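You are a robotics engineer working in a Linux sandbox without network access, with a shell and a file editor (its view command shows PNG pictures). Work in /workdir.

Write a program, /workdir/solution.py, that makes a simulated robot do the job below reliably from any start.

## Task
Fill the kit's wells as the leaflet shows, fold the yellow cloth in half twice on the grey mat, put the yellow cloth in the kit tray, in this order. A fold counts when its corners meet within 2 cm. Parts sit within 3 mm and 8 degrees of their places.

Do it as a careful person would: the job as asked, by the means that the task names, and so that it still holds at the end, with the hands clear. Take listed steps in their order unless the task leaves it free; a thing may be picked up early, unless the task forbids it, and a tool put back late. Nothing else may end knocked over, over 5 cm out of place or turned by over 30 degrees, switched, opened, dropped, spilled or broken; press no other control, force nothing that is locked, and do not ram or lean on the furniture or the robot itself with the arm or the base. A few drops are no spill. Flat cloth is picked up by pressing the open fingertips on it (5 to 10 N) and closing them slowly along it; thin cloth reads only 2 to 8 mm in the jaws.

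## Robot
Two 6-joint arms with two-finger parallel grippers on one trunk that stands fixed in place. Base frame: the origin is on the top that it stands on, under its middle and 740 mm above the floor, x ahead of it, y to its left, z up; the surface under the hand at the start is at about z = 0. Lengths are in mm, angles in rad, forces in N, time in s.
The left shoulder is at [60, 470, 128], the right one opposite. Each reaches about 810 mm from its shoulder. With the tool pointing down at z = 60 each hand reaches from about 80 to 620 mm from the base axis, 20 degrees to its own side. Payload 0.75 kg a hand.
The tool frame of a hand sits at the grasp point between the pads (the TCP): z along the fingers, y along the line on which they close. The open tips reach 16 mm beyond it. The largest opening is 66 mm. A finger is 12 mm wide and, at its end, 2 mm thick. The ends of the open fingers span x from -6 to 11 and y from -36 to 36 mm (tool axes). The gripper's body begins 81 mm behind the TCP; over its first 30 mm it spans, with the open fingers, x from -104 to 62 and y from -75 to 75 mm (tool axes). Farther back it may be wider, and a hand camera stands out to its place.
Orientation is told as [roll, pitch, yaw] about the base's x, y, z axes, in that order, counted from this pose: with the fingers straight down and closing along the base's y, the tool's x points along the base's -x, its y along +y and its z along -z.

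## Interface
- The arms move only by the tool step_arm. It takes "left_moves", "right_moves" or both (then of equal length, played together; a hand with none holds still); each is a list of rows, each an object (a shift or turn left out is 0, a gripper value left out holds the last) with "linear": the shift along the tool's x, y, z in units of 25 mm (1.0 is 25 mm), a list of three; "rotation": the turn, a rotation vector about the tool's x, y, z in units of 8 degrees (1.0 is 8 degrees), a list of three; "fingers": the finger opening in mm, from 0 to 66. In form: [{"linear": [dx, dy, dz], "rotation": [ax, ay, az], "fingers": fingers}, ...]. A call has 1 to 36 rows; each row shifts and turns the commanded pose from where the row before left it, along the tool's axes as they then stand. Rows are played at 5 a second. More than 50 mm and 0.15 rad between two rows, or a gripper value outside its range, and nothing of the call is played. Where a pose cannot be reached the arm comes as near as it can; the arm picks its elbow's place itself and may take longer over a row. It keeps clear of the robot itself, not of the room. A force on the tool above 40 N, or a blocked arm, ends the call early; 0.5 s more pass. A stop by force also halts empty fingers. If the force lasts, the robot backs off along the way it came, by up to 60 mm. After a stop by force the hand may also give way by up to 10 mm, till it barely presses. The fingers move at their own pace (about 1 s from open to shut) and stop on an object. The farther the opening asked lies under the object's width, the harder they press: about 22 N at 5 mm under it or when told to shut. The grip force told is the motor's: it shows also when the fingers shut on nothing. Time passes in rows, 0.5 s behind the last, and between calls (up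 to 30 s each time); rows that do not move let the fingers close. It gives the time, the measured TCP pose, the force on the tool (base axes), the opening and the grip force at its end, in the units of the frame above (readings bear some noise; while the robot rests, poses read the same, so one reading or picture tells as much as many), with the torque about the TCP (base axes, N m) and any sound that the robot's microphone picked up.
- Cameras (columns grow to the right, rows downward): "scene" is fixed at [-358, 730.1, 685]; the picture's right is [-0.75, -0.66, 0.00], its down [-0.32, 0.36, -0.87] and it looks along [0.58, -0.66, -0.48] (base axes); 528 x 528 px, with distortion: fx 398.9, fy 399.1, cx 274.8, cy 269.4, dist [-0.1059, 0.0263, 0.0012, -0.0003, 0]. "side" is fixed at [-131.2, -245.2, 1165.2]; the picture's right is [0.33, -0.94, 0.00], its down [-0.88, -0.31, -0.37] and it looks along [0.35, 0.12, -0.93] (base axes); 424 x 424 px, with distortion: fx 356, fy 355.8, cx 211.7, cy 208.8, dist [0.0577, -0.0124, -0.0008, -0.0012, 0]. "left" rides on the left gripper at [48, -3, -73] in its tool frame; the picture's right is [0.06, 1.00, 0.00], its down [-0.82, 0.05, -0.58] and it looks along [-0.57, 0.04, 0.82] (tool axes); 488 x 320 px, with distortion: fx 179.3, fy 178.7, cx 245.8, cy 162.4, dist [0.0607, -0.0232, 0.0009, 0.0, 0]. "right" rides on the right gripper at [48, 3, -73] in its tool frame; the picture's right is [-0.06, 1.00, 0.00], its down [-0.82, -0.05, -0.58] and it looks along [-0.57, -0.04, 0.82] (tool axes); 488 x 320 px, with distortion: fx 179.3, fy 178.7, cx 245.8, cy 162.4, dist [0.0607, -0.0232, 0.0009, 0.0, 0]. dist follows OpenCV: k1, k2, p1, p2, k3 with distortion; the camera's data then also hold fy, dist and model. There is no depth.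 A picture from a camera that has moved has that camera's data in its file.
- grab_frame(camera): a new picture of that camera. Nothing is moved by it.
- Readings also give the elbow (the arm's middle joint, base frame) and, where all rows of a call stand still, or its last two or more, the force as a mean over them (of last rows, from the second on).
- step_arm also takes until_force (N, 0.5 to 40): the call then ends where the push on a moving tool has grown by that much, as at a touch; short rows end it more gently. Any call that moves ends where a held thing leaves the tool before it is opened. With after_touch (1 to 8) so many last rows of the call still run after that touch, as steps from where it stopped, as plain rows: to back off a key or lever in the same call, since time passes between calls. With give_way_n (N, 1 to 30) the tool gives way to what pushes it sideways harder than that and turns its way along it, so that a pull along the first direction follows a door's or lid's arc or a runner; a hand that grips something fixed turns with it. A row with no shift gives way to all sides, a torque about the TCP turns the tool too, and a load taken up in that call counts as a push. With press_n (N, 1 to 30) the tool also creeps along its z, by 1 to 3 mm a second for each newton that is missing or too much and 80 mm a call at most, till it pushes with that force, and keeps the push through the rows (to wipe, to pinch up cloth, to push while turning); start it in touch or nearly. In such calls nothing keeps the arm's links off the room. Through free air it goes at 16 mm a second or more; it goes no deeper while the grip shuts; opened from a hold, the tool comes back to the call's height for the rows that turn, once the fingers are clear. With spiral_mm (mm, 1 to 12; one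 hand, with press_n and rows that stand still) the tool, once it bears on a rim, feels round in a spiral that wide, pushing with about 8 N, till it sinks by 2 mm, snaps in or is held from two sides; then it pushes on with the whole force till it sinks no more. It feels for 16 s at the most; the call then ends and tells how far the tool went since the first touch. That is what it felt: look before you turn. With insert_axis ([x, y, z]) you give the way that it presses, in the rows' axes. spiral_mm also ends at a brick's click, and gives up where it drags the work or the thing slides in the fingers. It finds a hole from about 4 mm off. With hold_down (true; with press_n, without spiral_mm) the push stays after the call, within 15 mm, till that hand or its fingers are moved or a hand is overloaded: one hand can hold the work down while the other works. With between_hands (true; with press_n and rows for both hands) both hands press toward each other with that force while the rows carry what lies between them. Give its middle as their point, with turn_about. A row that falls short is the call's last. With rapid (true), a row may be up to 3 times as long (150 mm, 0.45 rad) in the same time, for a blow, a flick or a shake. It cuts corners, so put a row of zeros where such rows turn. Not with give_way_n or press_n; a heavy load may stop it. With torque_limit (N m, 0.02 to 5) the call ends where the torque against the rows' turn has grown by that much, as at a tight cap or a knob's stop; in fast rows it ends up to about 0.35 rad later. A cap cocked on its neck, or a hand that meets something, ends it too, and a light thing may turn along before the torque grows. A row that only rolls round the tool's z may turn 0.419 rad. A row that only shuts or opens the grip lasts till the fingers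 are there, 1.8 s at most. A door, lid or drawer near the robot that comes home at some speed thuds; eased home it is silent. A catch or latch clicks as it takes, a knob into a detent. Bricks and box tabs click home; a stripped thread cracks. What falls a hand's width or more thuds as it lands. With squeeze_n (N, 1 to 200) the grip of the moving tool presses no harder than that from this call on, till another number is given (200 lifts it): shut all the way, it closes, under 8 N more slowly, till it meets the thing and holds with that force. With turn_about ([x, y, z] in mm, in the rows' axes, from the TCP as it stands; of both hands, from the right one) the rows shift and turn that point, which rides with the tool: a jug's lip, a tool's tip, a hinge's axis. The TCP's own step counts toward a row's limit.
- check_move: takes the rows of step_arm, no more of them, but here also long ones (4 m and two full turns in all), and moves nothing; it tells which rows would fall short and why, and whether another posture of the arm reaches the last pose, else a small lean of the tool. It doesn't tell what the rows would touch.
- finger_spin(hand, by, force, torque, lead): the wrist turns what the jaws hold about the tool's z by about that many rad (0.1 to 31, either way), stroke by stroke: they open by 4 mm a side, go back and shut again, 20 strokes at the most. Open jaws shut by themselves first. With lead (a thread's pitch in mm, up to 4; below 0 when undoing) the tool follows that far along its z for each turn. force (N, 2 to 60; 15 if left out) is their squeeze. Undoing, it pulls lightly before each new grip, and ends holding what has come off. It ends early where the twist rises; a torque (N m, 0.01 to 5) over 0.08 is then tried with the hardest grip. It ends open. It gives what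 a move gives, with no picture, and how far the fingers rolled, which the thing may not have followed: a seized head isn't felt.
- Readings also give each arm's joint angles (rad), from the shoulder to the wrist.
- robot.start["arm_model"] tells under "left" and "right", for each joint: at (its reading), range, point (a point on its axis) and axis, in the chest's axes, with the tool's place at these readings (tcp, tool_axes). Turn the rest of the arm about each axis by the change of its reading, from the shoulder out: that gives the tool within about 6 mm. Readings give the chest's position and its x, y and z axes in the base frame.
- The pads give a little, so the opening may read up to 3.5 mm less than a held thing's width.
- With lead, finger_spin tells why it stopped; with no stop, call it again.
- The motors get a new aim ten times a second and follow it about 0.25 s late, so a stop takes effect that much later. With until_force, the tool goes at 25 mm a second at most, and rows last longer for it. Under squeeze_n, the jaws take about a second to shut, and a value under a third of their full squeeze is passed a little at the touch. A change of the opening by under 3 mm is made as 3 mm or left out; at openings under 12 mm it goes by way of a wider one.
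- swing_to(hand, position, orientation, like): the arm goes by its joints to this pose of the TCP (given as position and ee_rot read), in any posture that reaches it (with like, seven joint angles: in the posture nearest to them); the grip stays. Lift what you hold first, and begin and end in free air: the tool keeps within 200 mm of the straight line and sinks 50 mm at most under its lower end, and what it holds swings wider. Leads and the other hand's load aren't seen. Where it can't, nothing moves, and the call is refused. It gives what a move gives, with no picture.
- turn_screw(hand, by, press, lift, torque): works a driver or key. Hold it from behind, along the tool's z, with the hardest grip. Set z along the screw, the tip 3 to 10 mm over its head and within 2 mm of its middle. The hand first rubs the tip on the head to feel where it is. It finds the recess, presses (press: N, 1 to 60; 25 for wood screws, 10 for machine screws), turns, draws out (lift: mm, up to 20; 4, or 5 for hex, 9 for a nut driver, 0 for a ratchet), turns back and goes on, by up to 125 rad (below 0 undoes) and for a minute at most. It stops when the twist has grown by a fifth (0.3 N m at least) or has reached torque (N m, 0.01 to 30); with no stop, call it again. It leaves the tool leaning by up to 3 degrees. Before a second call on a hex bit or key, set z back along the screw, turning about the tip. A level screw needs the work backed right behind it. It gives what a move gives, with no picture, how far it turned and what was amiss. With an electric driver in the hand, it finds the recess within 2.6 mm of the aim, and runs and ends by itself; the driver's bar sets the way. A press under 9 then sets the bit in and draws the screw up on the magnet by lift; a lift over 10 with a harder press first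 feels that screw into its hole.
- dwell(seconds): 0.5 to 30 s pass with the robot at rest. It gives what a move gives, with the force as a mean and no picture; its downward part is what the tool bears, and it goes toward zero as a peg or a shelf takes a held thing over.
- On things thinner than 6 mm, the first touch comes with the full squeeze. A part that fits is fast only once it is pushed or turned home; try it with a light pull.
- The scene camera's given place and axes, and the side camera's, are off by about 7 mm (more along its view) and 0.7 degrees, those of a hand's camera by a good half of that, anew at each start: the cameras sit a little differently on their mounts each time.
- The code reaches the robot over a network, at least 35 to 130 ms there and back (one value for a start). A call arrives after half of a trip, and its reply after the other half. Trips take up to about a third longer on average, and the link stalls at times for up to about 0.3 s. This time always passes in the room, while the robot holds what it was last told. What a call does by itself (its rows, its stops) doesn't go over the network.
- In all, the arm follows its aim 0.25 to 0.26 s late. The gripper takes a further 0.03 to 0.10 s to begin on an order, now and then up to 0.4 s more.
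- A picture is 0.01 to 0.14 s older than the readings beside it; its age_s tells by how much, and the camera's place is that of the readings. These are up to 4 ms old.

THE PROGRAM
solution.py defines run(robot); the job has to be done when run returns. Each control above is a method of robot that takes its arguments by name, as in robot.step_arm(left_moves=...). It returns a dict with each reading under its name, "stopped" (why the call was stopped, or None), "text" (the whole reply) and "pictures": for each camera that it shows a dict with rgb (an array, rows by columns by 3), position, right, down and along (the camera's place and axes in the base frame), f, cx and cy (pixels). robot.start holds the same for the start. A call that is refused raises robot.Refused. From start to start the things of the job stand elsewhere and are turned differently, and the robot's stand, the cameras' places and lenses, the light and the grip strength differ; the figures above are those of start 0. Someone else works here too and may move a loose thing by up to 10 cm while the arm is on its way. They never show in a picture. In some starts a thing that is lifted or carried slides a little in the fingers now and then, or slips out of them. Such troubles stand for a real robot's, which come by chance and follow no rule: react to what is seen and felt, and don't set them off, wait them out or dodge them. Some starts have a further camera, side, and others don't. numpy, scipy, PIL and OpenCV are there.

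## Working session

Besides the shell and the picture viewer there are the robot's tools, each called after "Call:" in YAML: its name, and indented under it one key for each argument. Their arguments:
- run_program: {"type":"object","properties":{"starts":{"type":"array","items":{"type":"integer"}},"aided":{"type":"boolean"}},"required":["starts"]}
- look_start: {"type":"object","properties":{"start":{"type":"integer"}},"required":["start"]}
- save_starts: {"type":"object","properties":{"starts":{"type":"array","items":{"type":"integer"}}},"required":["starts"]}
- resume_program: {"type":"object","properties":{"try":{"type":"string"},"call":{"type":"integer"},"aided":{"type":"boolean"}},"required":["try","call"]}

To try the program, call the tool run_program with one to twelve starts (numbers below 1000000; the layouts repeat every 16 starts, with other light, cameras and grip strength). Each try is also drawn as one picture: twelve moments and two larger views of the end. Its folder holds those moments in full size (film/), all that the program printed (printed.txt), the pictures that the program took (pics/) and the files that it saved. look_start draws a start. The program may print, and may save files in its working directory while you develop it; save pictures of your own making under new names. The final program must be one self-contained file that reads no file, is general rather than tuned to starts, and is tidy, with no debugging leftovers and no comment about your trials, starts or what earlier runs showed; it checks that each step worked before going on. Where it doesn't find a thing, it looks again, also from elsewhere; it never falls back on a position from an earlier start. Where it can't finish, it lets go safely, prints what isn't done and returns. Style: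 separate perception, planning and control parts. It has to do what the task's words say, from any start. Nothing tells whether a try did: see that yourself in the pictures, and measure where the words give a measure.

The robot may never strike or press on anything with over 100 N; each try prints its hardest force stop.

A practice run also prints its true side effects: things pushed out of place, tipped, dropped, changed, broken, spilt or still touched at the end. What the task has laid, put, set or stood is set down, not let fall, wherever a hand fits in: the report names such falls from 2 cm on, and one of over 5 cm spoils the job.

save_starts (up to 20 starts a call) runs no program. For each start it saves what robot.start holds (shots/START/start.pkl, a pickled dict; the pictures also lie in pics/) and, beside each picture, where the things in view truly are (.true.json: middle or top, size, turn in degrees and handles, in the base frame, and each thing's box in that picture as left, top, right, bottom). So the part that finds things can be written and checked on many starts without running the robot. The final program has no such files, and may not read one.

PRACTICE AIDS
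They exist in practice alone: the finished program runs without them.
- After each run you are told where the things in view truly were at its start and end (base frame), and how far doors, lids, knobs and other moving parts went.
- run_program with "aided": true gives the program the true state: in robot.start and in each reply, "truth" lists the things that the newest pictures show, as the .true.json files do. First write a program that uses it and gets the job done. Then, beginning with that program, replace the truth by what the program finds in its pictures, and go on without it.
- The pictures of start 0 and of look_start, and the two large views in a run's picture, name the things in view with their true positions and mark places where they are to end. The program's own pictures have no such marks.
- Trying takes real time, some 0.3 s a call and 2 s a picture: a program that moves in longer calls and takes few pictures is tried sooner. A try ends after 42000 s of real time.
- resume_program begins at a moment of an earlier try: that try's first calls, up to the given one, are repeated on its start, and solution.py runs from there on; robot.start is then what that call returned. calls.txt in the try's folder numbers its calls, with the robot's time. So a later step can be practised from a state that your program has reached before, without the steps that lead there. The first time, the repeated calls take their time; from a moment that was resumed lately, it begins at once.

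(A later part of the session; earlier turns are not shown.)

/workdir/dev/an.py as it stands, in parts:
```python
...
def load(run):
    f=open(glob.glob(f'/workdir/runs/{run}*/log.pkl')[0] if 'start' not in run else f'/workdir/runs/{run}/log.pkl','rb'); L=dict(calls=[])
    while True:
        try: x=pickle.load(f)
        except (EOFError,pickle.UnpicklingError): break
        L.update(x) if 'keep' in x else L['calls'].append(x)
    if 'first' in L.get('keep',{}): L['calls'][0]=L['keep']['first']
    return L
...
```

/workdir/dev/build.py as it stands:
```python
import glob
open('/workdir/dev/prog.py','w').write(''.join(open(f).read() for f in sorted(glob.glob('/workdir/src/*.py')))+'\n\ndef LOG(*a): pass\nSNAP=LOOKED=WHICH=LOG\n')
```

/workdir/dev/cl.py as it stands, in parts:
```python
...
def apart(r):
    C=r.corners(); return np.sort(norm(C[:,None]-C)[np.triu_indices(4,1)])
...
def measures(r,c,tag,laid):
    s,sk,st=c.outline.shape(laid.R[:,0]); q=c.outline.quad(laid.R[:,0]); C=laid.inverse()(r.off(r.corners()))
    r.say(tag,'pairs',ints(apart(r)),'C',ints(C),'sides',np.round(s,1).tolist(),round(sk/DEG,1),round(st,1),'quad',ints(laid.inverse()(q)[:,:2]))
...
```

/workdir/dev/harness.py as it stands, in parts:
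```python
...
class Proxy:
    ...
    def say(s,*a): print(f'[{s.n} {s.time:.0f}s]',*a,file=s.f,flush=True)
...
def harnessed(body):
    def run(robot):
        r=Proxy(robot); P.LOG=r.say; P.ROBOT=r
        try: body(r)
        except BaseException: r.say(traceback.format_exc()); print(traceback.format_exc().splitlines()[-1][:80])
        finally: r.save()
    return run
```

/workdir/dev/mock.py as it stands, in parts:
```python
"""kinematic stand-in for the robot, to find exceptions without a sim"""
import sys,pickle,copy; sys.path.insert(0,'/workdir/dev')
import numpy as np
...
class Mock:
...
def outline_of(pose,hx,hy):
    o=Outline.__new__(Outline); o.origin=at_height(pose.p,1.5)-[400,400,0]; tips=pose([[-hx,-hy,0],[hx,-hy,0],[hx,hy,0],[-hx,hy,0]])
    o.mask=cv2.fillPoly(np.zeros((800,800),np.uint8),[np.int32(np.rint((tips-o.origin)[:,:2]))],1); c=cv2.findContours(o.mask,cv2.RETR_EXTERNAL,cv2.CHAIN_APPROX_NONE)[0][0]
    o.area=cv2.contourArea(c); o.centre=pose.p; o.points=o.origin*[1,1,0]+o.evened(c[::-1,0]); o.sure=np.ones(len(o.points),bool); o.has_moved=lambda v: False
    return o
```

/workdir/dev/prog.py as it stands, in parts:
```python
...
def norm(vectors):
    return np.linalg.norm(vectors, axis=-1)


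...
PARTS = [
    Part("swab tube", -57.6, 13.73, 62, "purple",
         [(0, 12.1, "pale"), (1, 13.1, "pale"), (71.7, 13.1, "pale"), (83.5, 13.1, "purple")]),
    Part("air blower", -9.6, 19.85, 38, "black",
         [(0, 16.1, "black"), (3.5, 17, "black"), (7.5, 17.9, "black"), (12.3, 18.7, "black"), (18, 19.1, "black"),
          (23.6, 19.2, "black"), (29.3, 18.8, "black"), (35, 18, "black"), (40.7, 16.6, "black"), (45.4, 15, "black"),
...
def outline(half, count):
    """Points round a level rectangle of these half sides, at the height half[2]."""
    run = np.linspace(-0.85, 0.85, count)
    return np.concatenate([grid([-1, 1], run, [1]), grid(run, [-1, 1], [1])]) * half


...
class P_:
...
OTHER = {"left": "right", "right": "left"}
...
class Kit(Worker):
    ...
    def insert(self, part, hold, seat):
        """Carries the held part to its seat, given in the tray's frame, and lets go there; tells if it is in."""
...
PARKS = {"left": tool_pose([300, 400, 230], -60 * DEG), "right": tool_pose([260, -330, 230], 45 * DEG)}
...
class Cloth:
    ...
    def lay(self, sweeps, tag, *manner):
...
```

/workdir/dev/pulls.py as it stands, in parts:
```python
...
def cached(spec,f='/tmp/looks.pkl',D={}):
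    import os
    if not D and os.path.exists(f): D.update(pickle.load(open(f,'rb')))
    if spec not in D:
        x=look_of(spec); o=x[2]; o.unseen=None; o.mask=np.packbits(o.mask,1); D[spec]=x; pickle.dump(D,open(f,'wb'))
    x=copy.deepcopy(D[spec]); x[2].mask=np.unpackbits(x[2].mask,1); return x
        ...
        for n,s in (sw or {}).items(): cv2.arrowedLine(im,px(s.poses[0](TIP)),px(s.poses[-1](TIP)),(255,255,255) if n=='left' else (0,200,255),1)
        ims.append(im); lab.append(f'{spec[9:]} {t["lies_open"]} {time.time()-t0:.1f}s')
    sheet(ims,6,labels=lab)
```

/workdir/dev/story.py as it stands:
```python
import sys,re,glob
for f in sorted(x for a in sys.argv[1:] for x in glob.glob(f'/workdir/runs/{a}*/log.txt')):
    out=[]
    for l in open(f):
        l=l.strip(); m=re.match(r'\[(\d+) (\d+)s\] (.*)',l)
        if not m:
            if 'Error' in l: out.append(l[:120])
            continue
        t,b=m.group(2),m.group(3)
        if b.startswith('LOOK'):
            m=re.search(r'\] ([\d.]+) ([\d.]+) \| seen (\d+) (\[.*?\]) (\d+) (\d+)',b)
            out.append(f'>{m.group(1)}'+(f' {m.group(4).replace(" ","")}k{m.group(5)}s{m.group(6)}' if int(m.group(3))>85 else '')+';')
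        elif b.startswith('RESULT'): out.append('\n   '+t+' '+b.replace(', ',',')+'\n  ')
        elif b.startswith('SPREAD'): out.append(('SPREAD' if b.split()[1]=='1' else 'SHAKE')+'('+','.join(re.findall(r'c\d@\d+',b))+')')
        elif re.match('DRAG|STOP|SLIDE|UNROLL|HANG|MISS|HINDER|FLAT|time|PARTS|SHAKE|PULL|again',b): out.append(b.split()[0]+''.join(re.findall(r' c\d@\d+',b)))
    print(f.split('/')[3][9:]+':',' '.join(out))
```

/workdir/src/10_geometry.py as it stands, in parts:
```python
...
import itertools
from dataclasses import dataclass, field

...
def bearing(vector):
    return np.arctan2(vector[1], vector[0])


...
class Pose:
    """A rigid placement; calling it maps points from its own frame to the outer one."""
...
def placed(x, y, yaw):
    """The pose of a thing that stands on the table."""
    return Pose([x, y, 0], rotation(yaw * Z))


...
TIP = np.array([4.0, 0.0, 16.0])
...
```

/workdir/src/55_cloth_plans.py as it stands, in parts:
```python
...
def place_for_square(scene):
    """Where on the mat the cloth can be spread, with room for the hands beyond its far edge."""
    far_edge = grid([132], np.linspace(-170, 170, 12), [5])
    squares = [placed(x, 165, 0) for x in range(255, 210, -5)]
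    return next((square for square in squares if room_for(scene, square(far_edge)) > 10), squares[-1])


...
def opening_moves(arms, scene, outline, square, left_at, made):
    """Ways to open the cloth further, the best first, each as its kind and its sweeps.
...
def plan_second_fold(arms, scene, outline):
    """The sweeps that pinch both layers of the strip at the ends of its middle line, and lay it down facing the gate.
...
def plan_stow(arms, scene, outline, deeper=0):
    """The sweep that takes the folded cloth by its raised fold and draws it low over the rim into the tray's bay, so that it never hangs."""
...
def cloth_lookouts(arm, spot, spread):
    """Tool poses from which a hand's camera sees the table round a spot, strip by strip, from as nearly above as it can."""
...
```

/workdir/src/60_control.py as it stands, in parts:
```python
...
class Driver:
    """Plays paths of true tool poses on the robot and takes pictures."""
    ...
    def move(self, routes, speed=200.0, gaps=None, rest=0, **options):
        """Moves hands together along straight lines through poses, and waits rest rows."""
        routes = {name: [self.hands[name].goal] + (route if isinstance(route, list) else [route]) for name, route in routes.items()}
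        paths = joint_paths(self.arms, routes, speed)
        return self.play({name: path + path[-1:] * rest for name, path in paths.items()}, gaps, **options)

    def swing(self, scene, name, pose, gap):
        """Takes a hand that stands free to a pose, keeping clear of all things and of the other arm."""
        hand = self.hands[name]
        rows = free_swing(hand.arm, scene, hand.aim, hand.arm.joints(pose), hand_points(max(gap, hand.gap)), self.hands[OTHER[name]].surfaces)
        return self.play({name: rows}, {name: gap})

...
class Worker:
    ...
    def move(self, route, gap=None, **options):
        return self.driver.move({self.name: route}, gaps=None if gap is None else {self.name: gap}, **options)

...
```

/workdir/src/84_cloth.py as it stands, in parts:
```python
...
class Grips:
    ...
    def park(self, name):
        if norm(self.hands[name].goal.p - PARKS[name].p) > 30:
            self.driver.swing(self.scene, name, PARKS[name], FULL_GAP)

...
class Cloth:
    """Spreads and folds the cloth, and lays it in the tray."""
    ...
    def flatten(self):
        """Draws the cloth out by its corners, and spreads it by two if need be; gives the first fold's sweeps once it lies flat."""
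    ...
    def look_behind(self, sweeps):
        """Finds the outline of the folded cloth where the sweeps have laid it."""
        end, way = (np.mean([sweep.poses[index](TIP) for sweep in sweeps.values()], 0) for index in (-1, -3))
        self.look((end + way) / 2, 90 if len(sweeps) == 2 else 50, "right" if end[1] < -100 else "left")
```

```bash
cd /workdir && cat src/40_find_parts.py src/50_paths.py
```

```text
# ======================================================================================
# Perception: the kit's parts
# ======================================================================================

def part_edges(part, eye):
    """The outline and the rims of a part that show from a point in its frame."""
    heights, radii = np.r_[0, part.heights, part.height], np.r_[0, part.radii, 0]
    colours = ["foot"] + [ring[2] for ring in part.profile[1:]] + ["top"]
    normals = unit(np.c_[np.diff(heights), -np.diff(radii)])
    facing, distance, edges = bearing(eye), max(norm(eye[:2]), 1e-6), []
    needed = radii[:-1] * normals[:, 0] + (heights[:-1] - eye[2]) * normals[:, 1]
    angles = (np.arange(24) + 0.5) * np.pi / 12
    in_front = distance * normals[:, :1] * np.cos(angles) > needed[:, None]
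    for band in range(1, len(normals)):
        z, radius, (out, up) = heights[band], radii[band], normals[band]
        marked = radius > 8 and colours[band - 1] != colours[band]
        ring = Edge.circle(z * Z, radius, facing + angles[(in_front[band - 1] != in_front[band]) | (marked & in_front[band])])
        middle = normals[band - 1] + normals[band]
        edges.append(Edge(ring.points, ring.along, middle[0] * ring.outward + middle[1] * Z))
        length = heights[band + 1] - z
        if length > 7 and abs(needed[band]) < distance * out:
            for side in heading(facing + np.array([1, -1]) * np.arccos(needed[band] / (distance * out))):
                foot, head = radius * side + z * Z, radii[band + 1] * side + heights[band + 1] * Z
                edges.append(Edge.line(foot + 2 * unit(head - foot), head - 2 * unit(head - foot), out * side + up * Z, int(1 + length / 5)))
    edge = Edge.joined(edges)
    shown = part.is_clear(edge.points, eye, np.arange(1.0, 110, 2), -0.3)
    return Edge(edge.points[shown], edge.along[shown], edge.outward[shown])


def part_sighter(part):
    return lambda view, camera, reach: sight(view, camera, part_edges(part, camera.p), view.rgb, reach, 14)


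def part_template(part, eye):
    """The coloured spots of a part that show from a point in its frame, and spots just beside them."""
    heights = np.arange(3, part.height - 2, 4)
    top = np.r_[[part.height * Z], part.rings([part.height], 8, -0.4 * part.radii[-1])]
    template = []
    for colour in sorted({ring[2] for ring in part.profile} & set(COLOURS)):
        own = [z for z in heights if part.colour_at(z) == colour]
        on = np.r_[part.rings(own), top[:len(top) * (part.colour_at(part.height) == colour)]]
        beside = np.r_[part.rings(own[::2], 16, 4), part.rings([max(own) + 2], 16, 4)]
        template += [(colour, on[part.is_clear(on, eye, np.arange(4.0, 110, 3), 1.2)]),
                     ("not " + colour, beside[part.is_clear(beside, eye, np.arange(-110.0, 110, 3), 2)])]
    return template


def part_likeness(views, part, poses):
    """For each of some poses close together, how well the views agree with it; about 1 for each view that does."""
    origins, turns = np.array([pose.p for pose in poses]), np.array([pose.R.T for pose in poses])
    total = 0
    for view in views:
        template = [entry for entry in part_template(part, poses[len(poses) // 2].inverse()(view.pose.p)) if len(entry[1])]
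        for colour, points in template:
            weight = 1 if colour.endswith(part.mark) else 0.3
            total = total + weight * (0.35 if colour.startswith("not") else 0.65) / len(points) * likeness(
                view, [(colour, points)], lambda points: points @ turns + origins[:, None])
    return total


def shows_colours(views, part, pose):
    """The share of the part's coloured spots in sight that have their colour, and the count of those in sight."""
    agree = []
    for view in views:
        for colour, points in part_template(part, pose.inverse()(view.pose.p))[::2]:
            values, seen = view.lookup(view.colour(colour), view.project(pose(points)))
            agree.extend(values[seen] > 0)
    return np.sum(agree) / max(len(agree), 1), len(agree)


def fit_part(views, part, place, spread, axes):
    """The pose place(x) of a part by its edges, from x = 0 or from where on a grid its colours fit; None if not there."""
    options = grid(*axes)
    scores = part_likeness(views, part, [place(x) for x in options]) - 0.01 * norm(options / spread)
    fits = []
    for start, weight in ((0, 1.15), (options[scores.argmax()], 1)):
        pose, agreeing = track(views, part_sighter(part), lambda x: place(start + x), spread, (5, 3, 2))
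        share, count = shows_colours(views, part, pose)
        if agreeing >= 15 and count >= 5 and share > 0.55:
            fits.append((weight * agreeing * share, pose))
    return max(fits, key=lambda fit: fit[0])[1] if fits else None


def fit_resting_part(views, part, pose, reach=12):
    shifts = np.arange(-reach, reach + 1, 2.0)
    return fit_part(views, part, on_table(pose), [6, 6, 0.01], (shifts, shifts, [0]))


def fit_held_part(view, part, tool, hold):
    """The pose of a part in the tool frame; it may have slid in the fingers or swung about them."""
    def place(x):
        return tool * Pose(PAD).nudged(np.r_[x, 0]) * Pose(-PAD) * hold

    view = copy.copy(view)
    view.hide_fingers(tool.inverse() * view.pose, 2, PAD[0])
    pose = fit_part([view], part, place, [1.5, 1, 2, 0.02, 0.05],
                    (np.arange(-6, 7, 2), [-1.5, 0, 1.5], np.arange(-6, 19, 3), [0], np.arange(-18, 19, 3) * DEG))
    return pose and tool.inverse() * pose


def search_part(views, part, scene):
    """Looks for a standing part all over the table; None if it isn't found."""
    heights = [z for z in np.arange(part.height - 1, 8, -6) if part.colour_at(z) == part.mark][:5]
    template = [(part.mark, np.r_[np.outer(heights, Z), part.rings(heights[:1], 4, -0.5 * part.radius_at(heights[0]))]),
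                ("not " + part.mark, part.rings(heights[-1:], 6, 16))]
    places = grid(np.arange(20, 640, 6), np.arange(-620, 400, 6), [0])
    places = places[needed_lift(scene, places[:, None] + 6 * Z, 5, without=PARTS) <= 0]
    scores = likeness_on_table(views, template, places)
    for _ in range(4):
        best = places[scores.argmax()]
        guess = placed(*best)
        near = sorted((view for view in views if shows_colours([view], part, guess)[1] >= 5), key=lambda view: norm(view.pose.p - guess.p))
        pose = near and fit_resting_part(near[:5], part, guess, reach=8)
        if pose:
            return pose
        scores[norm(places - best) < 30] = -np.inf
    return None


# ======================================================================================
# Planning: paths
# ======================================================================================

def between(arm, start, end):
    """A function that gives the poses on the straight way from start (0) to end (1), and the turn on it.

    The tool spins about its own axis the way round that the wrist allows.
    """
    swing = np.cross(start.R[:, 2], end.R[:, 2])
    swing = unit(swing) * np.arctan2(norm(swing), start.R[:, 2] @ end.R[:, 2])
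    spin = rotation_vector((rotation(swing) @ start.R).T @ end.R)[2]
    first, last = arm.joints(start), arm.joints(end)
    allowed = (last[5] - first[5]) - (last[0] - first[0])
    spin += 2 * np.pi * np.round((allowed - spin) / (2 * np.pi))

    def pose(share):
        return Pose(start.p + share * (end.p - start.p), rotation(share * swing) @ start.R @ rotation(share * spin * Z))
    return pose, np.hypot(norm(swing), spin)


def nearest_on_path(poses, point):
    """The pose on the lines through these poses that lies nearest to a point."""
    options = []
    for start, end in zip(poses, poses[1:]):
        line = end.p - start.p
        share = np.clip((point - start.p) @ line / max(line @ line, 1e-9), 0, 1)
        options.append(Pose(start.p + share * line, start.R @ rotation(share * rotation_vector(start.R.T @ end.R))))
    return min(options, key=lambda pose: norm(pose.p - point))


def joint_paths(arms, routes, speed):
    """Joint angles for each row of routes that are passed together, leg by leg, easing in and out."""
    count = max(len(route) for route in routes.values())
    routes = {name: route + route[-1:] * (count - len(route)) for name, route in routes.items()}
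    legs, rows = [], []
    for index in range(count - 1):
        ways = {name: between(arms[name], *route[index:index + 2]) for name, route in routes.items()}
        length = max(norm(route[index + 1].p - route[index].p) for route in routes.values())
        legs.append({name: way[0] for name, way in ways.items()})
        rows.append(max(length / min(speed / 5, 42), max(way[1] for way in ways.values()) / 0.12, 1e-6))
    ends = np.r_[0, np.cumsum(rows)]
    pace = np.ones(int(np.ceil(ends[-1])) + (ends[-1] > 1))
    pace[[0, -1]] = 0.5
    paths = {name: [] for name in routes}
    for time in np.cumsum(pace) / pace.sum() * ends[-1]:
        index = min(np.searchsorted(ends, time) - 1, count - 2)
        for name, path in paths.items():
            path.append(arms[name].joints(legs[index][name]((time - ends[index]) / rows[index])))
    return paths


# ======================================================================================
# Planning: keeping clear of things
# ======================================================================================

# The robot's own mast and arm feet: x, y, radius and height.
ROBOT_FOOTPRINTS = [(0, 0, 51, 42), (0, 0, 45, 120), (-18, 0, 38, 600), (60, 470, 108, 18), (60, -470, 108, 18),
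                    (60, 470, 80, 200), (60, -470, 80, 200)]


def round_things(scene, points, margin, without):
    """Upright cylinders, as x, y, radius and height, that make up the robot and the parts within a margin of the points."""
    discs = list(ROBOT_FOOTPRINTS)
    for part, pose in scene.parts.items():
        if part not in without:
            lean = norm(pose.R[:2, 2])
            for z in np.linspace(part.height, 0, 9):
                radius = max(part.radius_at(z - 8 * (z > 8)), 5)
                discs.append((*pose(z * Z)[:2], radius, pose(z * Z)[2] + lean * radius))
    discs = np.array(discs, float)
    outside = np.maximum(points.min(0)[:2] - discs[:, :2], discs[:, :2] - points.max(0)[:2]).max(1)
    return discs[(outside < discs[:, 2] + margin) & (points[:, 2].min() < discs[:, 3] + margin)]


def needed_lift(scene, points, margin, without=()):
    """How far each set of points has to rise to keep a margin from all on the table."""
    flat = points.reshape(-1, 3)
    top = np.full(len(flat), -float(margin))
    if scene.tray not in without:
        on_tray = (abs(scene.tray.inverse()(flat)[:, :2]) < TRAY_RIM[:2] + margin).all(1)
        top[on_tray] = TRAY_RIM[2]
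    x, y, _ = abs(scene.leaflet.inverse()(flat)).T - (margin + 4)
    top = np.maximum(top, np.where((y < LEAFLET_HALF[1]) & (x < LEAFLET_HALF[0]), LEAFLET_HEIGHT * (1 - np.maximum(x, 0) / LEAFLET_HALF[0]), -margin))
    for x, y, radius, height in round_things(scene, flat, margin, without):
        near = (flat[:, 0] - x) ** 2 + (flat[:, 1] - y) ** 2 < (radius + margin) ** 2
        top[near] = np.maximum(top[near], height)
    return np.maximum(top + margin - flat[:, 2], 0).reshape(points.shape[:-1]).max(-1)


def room_for(scene, points, without=(), most=16.0):
    """The margin, from 0 to most, that each set of points keeps from all on the table; 0 too if it dips into the table."""
    flat = points.reshape(-1, 3)
    z = flat[:, 2]
    room = np.where(z < 0, 0, most)
    if scene.tray not in without:
        x, y, _ = local = scene.tray.inverse()(flat).T
        in_bay = np.min([TRAY_INSIDE[0] + x, FOAM_FRONT - x, TRAY_INSIDE[1] - abs(y)], 0) * (z > TRAY_FLOOR)
        room = np.minimum(room, np.maximum((abs(local.T) - TRAY_RIM).max(1), in_bay))
    x, y, _ = abs(scene.leaflet.inverse()(flat)).T - 4
    slope = LEAFLET_HEIGHT / LEAFLET_HALF[0]
    room = np.minimum(room, np.max([y - LEAFLET_HALF[1], z - LEAFLET_HEIGHT, (z - LEAFLET_HEIGHT + slope * x) / np.hypot(1, slope)], 0))
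    for x, y, radius, height in round_things(scene, flat, most, without):
        room = np.minimum(room, np.maximum(np.hypot(flat[:, 0] - x, flat[:, 1] - y) - radius, z - height))
    return np.maximum(room, 0).reshape(points.shape[:-1]).min(-1)


def room_beside(other, surfaces, most=16.0):
    """The same for the margin of each of an arm's surfaces from the other arm's, both as they are and as the robot takes them."""
    distances = [cKDTree(other[kind]).query(surfaces[..., kind, :, :], distance_upper_bound=most + 15)[0].min(-1) for kind in (0, 1)]
    return np.clip(np.min(distances, 0) - 14, 0, most)


def route_over(arm, scene, start, end, body, margin, without=(), via=None):
    """Poses from above start to above end, as low as the points of body, in the tool frame, can pass."""
    way, turn = between(arm, start, end)
    shares = np.linspace(0, 1, 3 + int(max(norm(end.p - start.p), 100 * turn) / 15))
    bend = np.zeros(3) if via is None else via
    poses = [way(share).shifted(np.sin(np.pi * share) * bend) for share in shares]
    lifts = needed_lift(scene, np.array([pose(body) for pose in poses]), margin, without)
    heights = np.array([pose.p[2] for pose in poses]) + lifts
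    apart = np.maximum(abs(np.arange(len(poses))[:, None] - np.arange(len(poses))) - 2, 0)
    heights = (heights - 18 * apart).max(1)
    return [Pose(at_height(pose.p, z), pose.R) for pose, z in zip(poses, heights)]


def lowest_route(arm, scene, start, end, body, margin, without=()):
    """Of the straight route and some bent ones within reach, the one that stays lowest."""
    aside = unit(np.cross(end.p - start.p, Z))
    routes = [route_over(arm, scene, start, end, body, margin, without, bend * aside) for bend in (0, 25, -25, 50, -50, 85, -85)]

    def cost(route):
        points = np.array([pose.p for pose in route])
        beyond_reach = min(arm.margin(arm.joints(pose)) for pose in route) < 0
        return 1e3 * beyond_reach + points[:, 2].max() + points[:, 2].mean() + 0.1 * norm(np.diff(points, axis=0)).sum()
    return min(routes, key=cost)


def swing_rows(arm, postures):
    """Joint angles for each row of a swing that takes the joints evenly from each posture to the next."""
    rows = []
    for start, end in zip(postures, postures[1:]):
        poses = [arm.read_pose(q) for q in np.linspace(start, end, 13)]
        steps = [first.inverse() * second for first, second in zip(poses, poses[1:])]
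        count = 12 * max(max(norm(step.p) / 42, norm(rotation_vector(step.R)) / 0.12) for step in steps)
        rows += list(np.linspace(start, end, int(count) + 2)[1:])
    return rows


def free_swing(arm, scene, start, end, body, other):
    """The rows of a swing from one posture to another, by way of higher and drawn-back poses if room needs that."""
    def retreat(q, rise, back, ahead):
        pose = arm.true_pose(q)
        return arm.within_reach(arm.joints(pose.shifted(rise * Z + ahead * X + back * unit((arm.shoulder - pose.p) * [1, 1, 0]))))

    def room(rows):
        surfaces = np.array([arm.surfaces(q, body) for q in rows])
        return np.min([room_for(scene, surfaces[:, 0]), room_beside(other, surfaces), surfaces[:, 0, :, 2].min(1) - 30], 0).min()

    enough, best = min(room([start, end]), 14) - 1, (-np.inf, None)
    for first, last in sorted(itertools.product([(0, 0, 0), (70, 0, 0), (70, 90, 0), (160, 0, 0), (160, 160, 0), (60, 40, 120)], repeat=2), key=np.sum):
        rows = swing_rows(arm, [start] + [retreat(q, *way) for q, way in ((start, first), (end, last)) if any(way)] + [end])
        best = max(best, (room(rows), rows), key=lambda option: option[0])
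        if best[0] >= enough:
            break
    if best[0] < min(enough, 3):
        raise Hindered("there is no clear way for a hand")
    return best[1]


# ======================================================================================
# Planning: grasps
# ======================================================================================

YAWS = np.arange(-180, 180, 15) * DEG


def open_gap(part):
    return min(2 * part.radius_at(part.grip_height) + 20, FULL_GAP)


def release_gap(part):
    return max(2 * part.radius_at(part.grip_height), 2 * part.radii[-1]) + 9


def merits(arm, scene, poses, gap, without):
    """How good each tool pose is, by its room and by the arm's ease there and above it; very low if impossible."""
    room = room_for(scene, np.array([pose(hand_points(gap)) for pose in poses]), without)
    joints = np.array([arm.joints(pose) for pose in poses])
    ease = np.array([min(arm.margin(q), arm.margin(arm.joints(pose.shifted(70 * Z)))) for q, pose in zip(joints, poses)])
    return room + 12 * np.minimum(ease, 0.35) - 1e3 * ((room < 2) | (ease < 0.03)), joints


def plan_transfer(arm, scene, part):
    """The best tool pose to grasp a standing part with, and the part's pose in its well that goes with it."""
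    standing, best = scene.parts[part], (-500, None, None)
    for pitch in np.array([0, -12, 12, -25, -38, -50]) * DEG:
        grasps = [tool_pose(standing(part.grip_height * Z), yaw, pitch) * Pose(-PAD) for yaw in YAWS]
        seats = [scene.tray * part.well * placed(0, 0, yaw) for yaw in YAWS]
        hold = tool_pose(part.grip_height * Z, 0, pitch) * Pose(-PAD)
        picking, from_joints = merits(arm, scene, grasps, open_gap(part), [part])
        placing, to_joints = merits(arm, scene, [seat * hold for seat in seats], release_gap(part), [part, scene.tray])
        merit = picking[:, None] + placing - 2 * abs(from_joints[:, 5:] - to_joints[:, 5]) - 10 * abs(pitch) - 0.5 * abs(to_joints[:, 5])
        pick, place = np.unravel_index(merit.argmax(), merit.shape)
        if merit[pick, place] > best[0]:
            best = merit[pick, place], grasps[pick], seats[place]
    if best[1] is None:
        raise Unfinished(f"the hand can't get at the {part.name}")
    return best[1:]


# Spots from which views take in all the table that the right hand works on.
SEARCH_SPOTS = np.array([(380, -380, 0), (320, -60, 0), (150, -220, 0), (260, 120, 0), (330, -540, 0), (520, -330, 0)], float)


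def lookouts(arm, spot):
    """Two tool poses from which the hand's camera sees a spot of the table from different sides."""
    outward, chosen = bearing(spot - arm.shoulder), []
    for turn in (-35 * DEG, 35 * DEG):
        options = [tool_pose(at_height(spot - back * heading(outward + turn * share), 215), outward + turn * share, pitch * DEG)
                   for back, pitch, share in ((30, 5, 1), (90, -10, 1), (160, -25, 0.6), (260, -35, 0.3))]
        chosen += [pose for pose in options if arm.margin(arm.joints(pose)) > 0.08 and norm((pose.p - arm.shoulder)[:2]) > 200][:1]
    return chosen
```

```bash
cd /workdir && sed -i 's/^from dataclasses import dataclass, field$/from dataclasses import dataclass, field, replace/' src/10_geometry.py && python3 dev/build.py && cat dev/ed.py && cat > dev/dry.py <<'EOF'
import sys; sys.path.insert(0,'/workdir/dev')
from mock import *
import time
np.set_printoptions(precision=1,suppress=True,linewidth=200)
P.LOG=lambda *a: a[0] in ('touch','pinched','landed','slid') or print('   ',*[str(x).replace('array','') for x in a])
S=pickle.load(open('/workdir/dev/scenes.pkl','rb'))
for k in map(int,sys.argv[1:]):
    arms,sc=S[k]; sc.parts={p:sc.tray*p.well for p in PARTS}; m=Mock(pickle.load(open(f'/workdir/shots/{k}/start.pkl','rb'))); d=Driver(m); t=time.time()
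    for n,h in d.hands.items(): h.arm=d.arms[n]=arms[n]
    d.move(PARKS); c=Cloth(d,sc,[d.look('left')]); nxt=[]
    def look(spot,spread,name='left'):
        c.grips.park(OTHER[name])
        for pose in cloth_lookouts(c.arms[name],spot,spread): d.swing(sc,name,pose,66)
        c.outline=nxt.pop(0)
    c.look=look; sq=c.square; flat=outline_of(sq*Pose([-25,-20,0])*placed(0,0,.3),148,148)
    c.outline=outline_of(sq*Pose([-75,-70,0]),70,70); nxt+=[outline_of(sq*Pose([0,50,0]),140,110),outline_of(sq*Pose([-15,0,0]),125,148),outline_of(sq*Pose([-15,30,0]),130,148),flat,flat]
    sw=c.flatten(); print(k,'flat',m.t,len(nxt)); nxt.clear()
    def laid_of(sw):
        end,way=(np.mean([s.poses[i](TIP) for s in sw.values()],0) for i in (-1,-2)); return placed(*end[:2],bearing(end-way))
    laid=laid_of(sw); nxt.append(outline_of(laid*Pose(-54*X),74,148)); print(c.lay(sw,'f1',True,c.grips.pinch,1.0,6)); c.look_behind(sw)
    sw=plan_second_fold(c.arms,sc,c.outline); laid=laid_of(sw); nxt.append(outline_of(laid*Pose(-60*X),70,74)); print(c.lay(sw,'f2',False,c.grips.pinch,1.0,6)); c.look_behind(sw)
    sw=plan_stow(c.arms,sc,c.outline); nxt.append(c.outline); print(c.lay(sw,'st',True,c.grips.clasp)); c.look_behind(sw); print(m.t,time.time()-t)
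EOF
python3 dev/dry.py 2 8
```

```text
def sub(f,a,b):
    f='/workdir/src/'+f if '/' not in f else f
    s=open(f).read(); assert s.count(a)==1,(f,a,s.count(a)); open(f,'w').write(s.replace(a,b))
def block(f,start,end,new):
    f='/workdir/src/'+f if '/' not in f else f
    s=open(f).read(); a=s.index(start); b=s.index(end,a+1) if end else len(s); open(f,'w').write(s[:a]+new+s[b:])
    PULL left [244.7 164.6   0. ] [131.1 218.7   0. ] None 19
    PULL left [110.5 105.3   0. ] [ -19.2 -133.6    0. ] None 19
    SPREAD -1 [-155.   40.    0.] -50 ('left', 'right') [(([110.8, 312.8]), None), (([110.5,  17.3]), None)] [([ 0., 36.]), ([-62.,  27.])]
    UNROLL -1 [-65.  -0.   0.]
    PLAN (-55, {'right': (([173.5, -19.5,   7. ]), ([   0.,    0., -100.]), ([   0.,    0., -100.])), 'left': (([326.4, 183.4,   7. ]), ([   0.,    0., -100.]), ([  7.,  10., -99.]))})
2 flat 106.99999999999999 1
True
    edge -0.008520664176160153 width 147.79715246253656
    PLAN (-65, {'right': (([228.4,  21.7,   9. ]), ([-19.,  15., -97.]), ([-19.,  15., -97.])), 'left': (([130.9,  98. ,   9. ]), ([ 29., -22., -93.]), ([ 10.,  -8., -99.]))})
True
    PLAN (-15, {'right': (([  89.9, -282.1,   14. ]), ([   0.,    0., -100.]), ([   0.,    0., -100.]))})
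True
217.79999999999995 6.182620525360107
    PULL left [224.7 164.6   0. ] [131.1 218.7   0. ] None 19
    PULL left [ 90.5 105.3   0. ] [ -19.2 -133.6    0. ] None 19
    not clear between
    not clear between
    SPREAD -1 [-130.   30.    0.] -93 ('left', 'right') [(([ 90.8, 312.8]), None), (([90.5, 17.3]), None)] [([-62.,   0.]), ([-62.,   0.])]
    UNROLL -1 [-50.   0.   0.]
    PLAN (-84, {'right': (([173.5, -19.5,   7. ]), ([   0.,    0., -100.]), ([  7.,  10., -99.])), 'left': (([326.4, 183.4,   7. ]), ([   0.,    0., -100.]), ([ 22.,  29., -93.]))})
8 flat 108.19999999999999 1
True
    edge -0.008520664176160153 width 147.79715246253656
    PLAN (-65, {'right': (([228.4,  21.7,   9. ]), ([-19.,  15., -97.]), ([-19.,  15., -97.])), 'left': (([130.9,  98. ,   9. ]), ([ 29., -22., -93.]), ([ 10.,  -8., -99.]))})
True
    PLAN (-15, {'right': (([  41.6, -282.3,   14. ]), ([   0.,    0., -100.]), ([   0.,    0., -100.]))})
True
219.99999999999997 10.382290124893188
```

```bash
cd /workdir && cat > /tmp/chk.py <<'EOF'
import sys; sys.path.insert(0,'/workdir/dev')
from pulls import *
np.set_printoptions(precision=0,suppress=True,linewidth=200)
P.LOG=lambda *a: print('    ',*[str(x).replace('array','') for x in a])
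for spec in sys.argv[1:]:
    arms,sc,o,C,t=cached(spec); sq=place_for_square(sc); sc.parts={p:sc.tray*p.well for p in PARTS}
    P.WHICH=lambda c: f'c{norm((C-c.tip)[:,:2]).argmin()}@{norm((C-c.tip)[:,:2]).min():.0f}'
    t0=time.time(); print(spec,t['lies_open'],round(o.area/900),sq.p[:2],'leaf',sc.leaflet.p[:2])
    kind,sw=next(opening_moves(arms,sc,o,sq,[np.full(3,1e3)],['pull','pull']),(None,None)); print('  ->',kind,round(time.time()-t0,1))
EOF
python3 /tmp/chk.py 033_start{74,75,76,77,78,79,80,81,82,83,84}/2 2>&1 | cut -c1-230
```

```text
033_start74/2 0.79 74 [255. 165.] leaf [537. -83.]
     PULL left [307. 294.   0.] [88. 57.  0.] c3@3 18
  -> pull 0.2
033_start75/2 0.95 90 [255. 165.] leaf [527. -74.]
     PULL left [ 74. 168.   0.] [-29. 178.   0.] c0@4 19
  -> pull 0.2
033_start76/2 0.87 85 [255. 165.] leaf [537. -69.]
     PULL left [241. -18.   0.] [150.   8.   0.] c2@93 13
  -> pull 0.4
033_start77/2 0.75 71 [255. 165.] leaf [515. -84.]
     PULL left [328. 244.   0.] [ 70. 115.   0.] c3@3 18
  -> pull 0.2
033_start78/2 0.95 90 [255. 165.] leaf [518. -38.]
     PULL left [311. 301.   0.] [75. 49.  0.] c3@4 18
  -> pull 0.2
033_start79/2 0.92 89 [255. 165.] leaf [ 533. -118.]
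     SPREAD 1 [103.   0.   0.] -38 ('right', 'left') [(([375.,  -7.]), 'c2@3'), (([282., 268.]), 'c3@3')] [([31.,  0.]), ([0., 0.])]
  -> spread away 2.5
033_start80/2 0.93 88 [255. 165.] leaf [526. -66.]
     not clear between
     SPREAD -1 [-155.   40.    0.] -99 ('left', 'right') [(([ 76., -39.]), 'c1@4'), (([366.,  11.]), 'c2@4')] [([ 0., 24.]), ([-62.,  27.])]
  -> spread near 4.2
033_start81/2 0.81 77 [255. 165.] leaf [527. -72.]
     PULL left [300. -24.   0.] [90. -8.  0.] c2@74 13
  -> pull 0.9
033_start82/2 0.85 81 [250. 165.] leaf [497.  32.]
     SPREAD -1 [-155.   40.    0.] -58 ('left', 'right') [(([ 57., 211.]), 'c0@3'), (([106., -83.]), 'c1@6')] [([ 0., 36.]), ([-62.,   0.])]
  -> spread near 2.9
033_start83/2 0.85 82 [255. 165.] leaf [527. -98.]
     SPREAD 1 [103.   0.   0.] -38 ('right', 'left') [(([391., -20.]), 'c2@2'), (([297., 257.]), 'c3@3')] [([31.,  0.]), ([0., 0.])]
  -> spread away 3.4
033_start84/2 0.99 95 [255. 165.] leaf [ 503. -134.]
     PULL left [305. 304.   0.] [83. 35.  0.] c3@3 17
  -> pull 0.4
```

```bash
cd /workdir && cat > exps/034.py <<'EOF'
import sys; sys.path.insert(0,'/workdir/dev')
from cl import *
def body(r,first=parts_first):
    d,scene,views=first(r)
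    c=Cloth(d,scene,views); look=c.look; del views
    def capped(*a,**kw):
        look(*a,**kw)
        if r.time>CAP and r.stage=='open': raise TimeUp
    c.look=capped
    try:
        c.look(c.outline.centre,130)
        for trial in range(3):
            r.stage='open'; sw=c.flatten()
            if not sw: continue
            r.say('FLAT'); r.stage='fold1'
            if not c.lay(sw,'fold1',True,c.grips.pinch,1.0,6): c.look(c.outline.centre,150); continue
            c.look_behind(sw); measures(r,c,'RESULT1',laid_of(sw))
            r.stage='fold2'
            for _ in range(2):
                sw=plan_second_fold(c.arms,scene,c.outline)
                if c.lay(sw,'fold2',False,c.grips.pinch,1.0,P_.press2): break
                c.look(c.outline.centre,90)
            else: return
            c.look_behind(sw); measures(r,c,'RESULT2',laid_of(sw))
            if apart(r)[-1]>60: return
            r.stage='stow'
            for deeper in (0,8):
                sw=plan_stow(c.arms,scene,c.outline,deeper)
                if c.lay(sw,'stow',True,c.grips.clasp,7 if deeper else 0): break
                c.look(c.outline.centre,90)
            else: return
            c.look_behind(sw); measures(r,c,'RESULT3',laid_of(sw)); return
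    except TimeUp: r.say('time up')
CAP=520
run=harnessed(body)
EOF
cp exps/034.py solution.py && sed -i "s/'DRAG|STOP/'FLEX|DRAG|STOP/" dev/story.py && sed -i "s/elif re.match('FLEX|DRAG/elif b.startswith('UNROLL'): out.append('AWAY' if b.split()[1]=='1' else 'NEAR')\n        elif re.match('FLEX|DRAG/" dev/story.py
```

```text
(no output)
```

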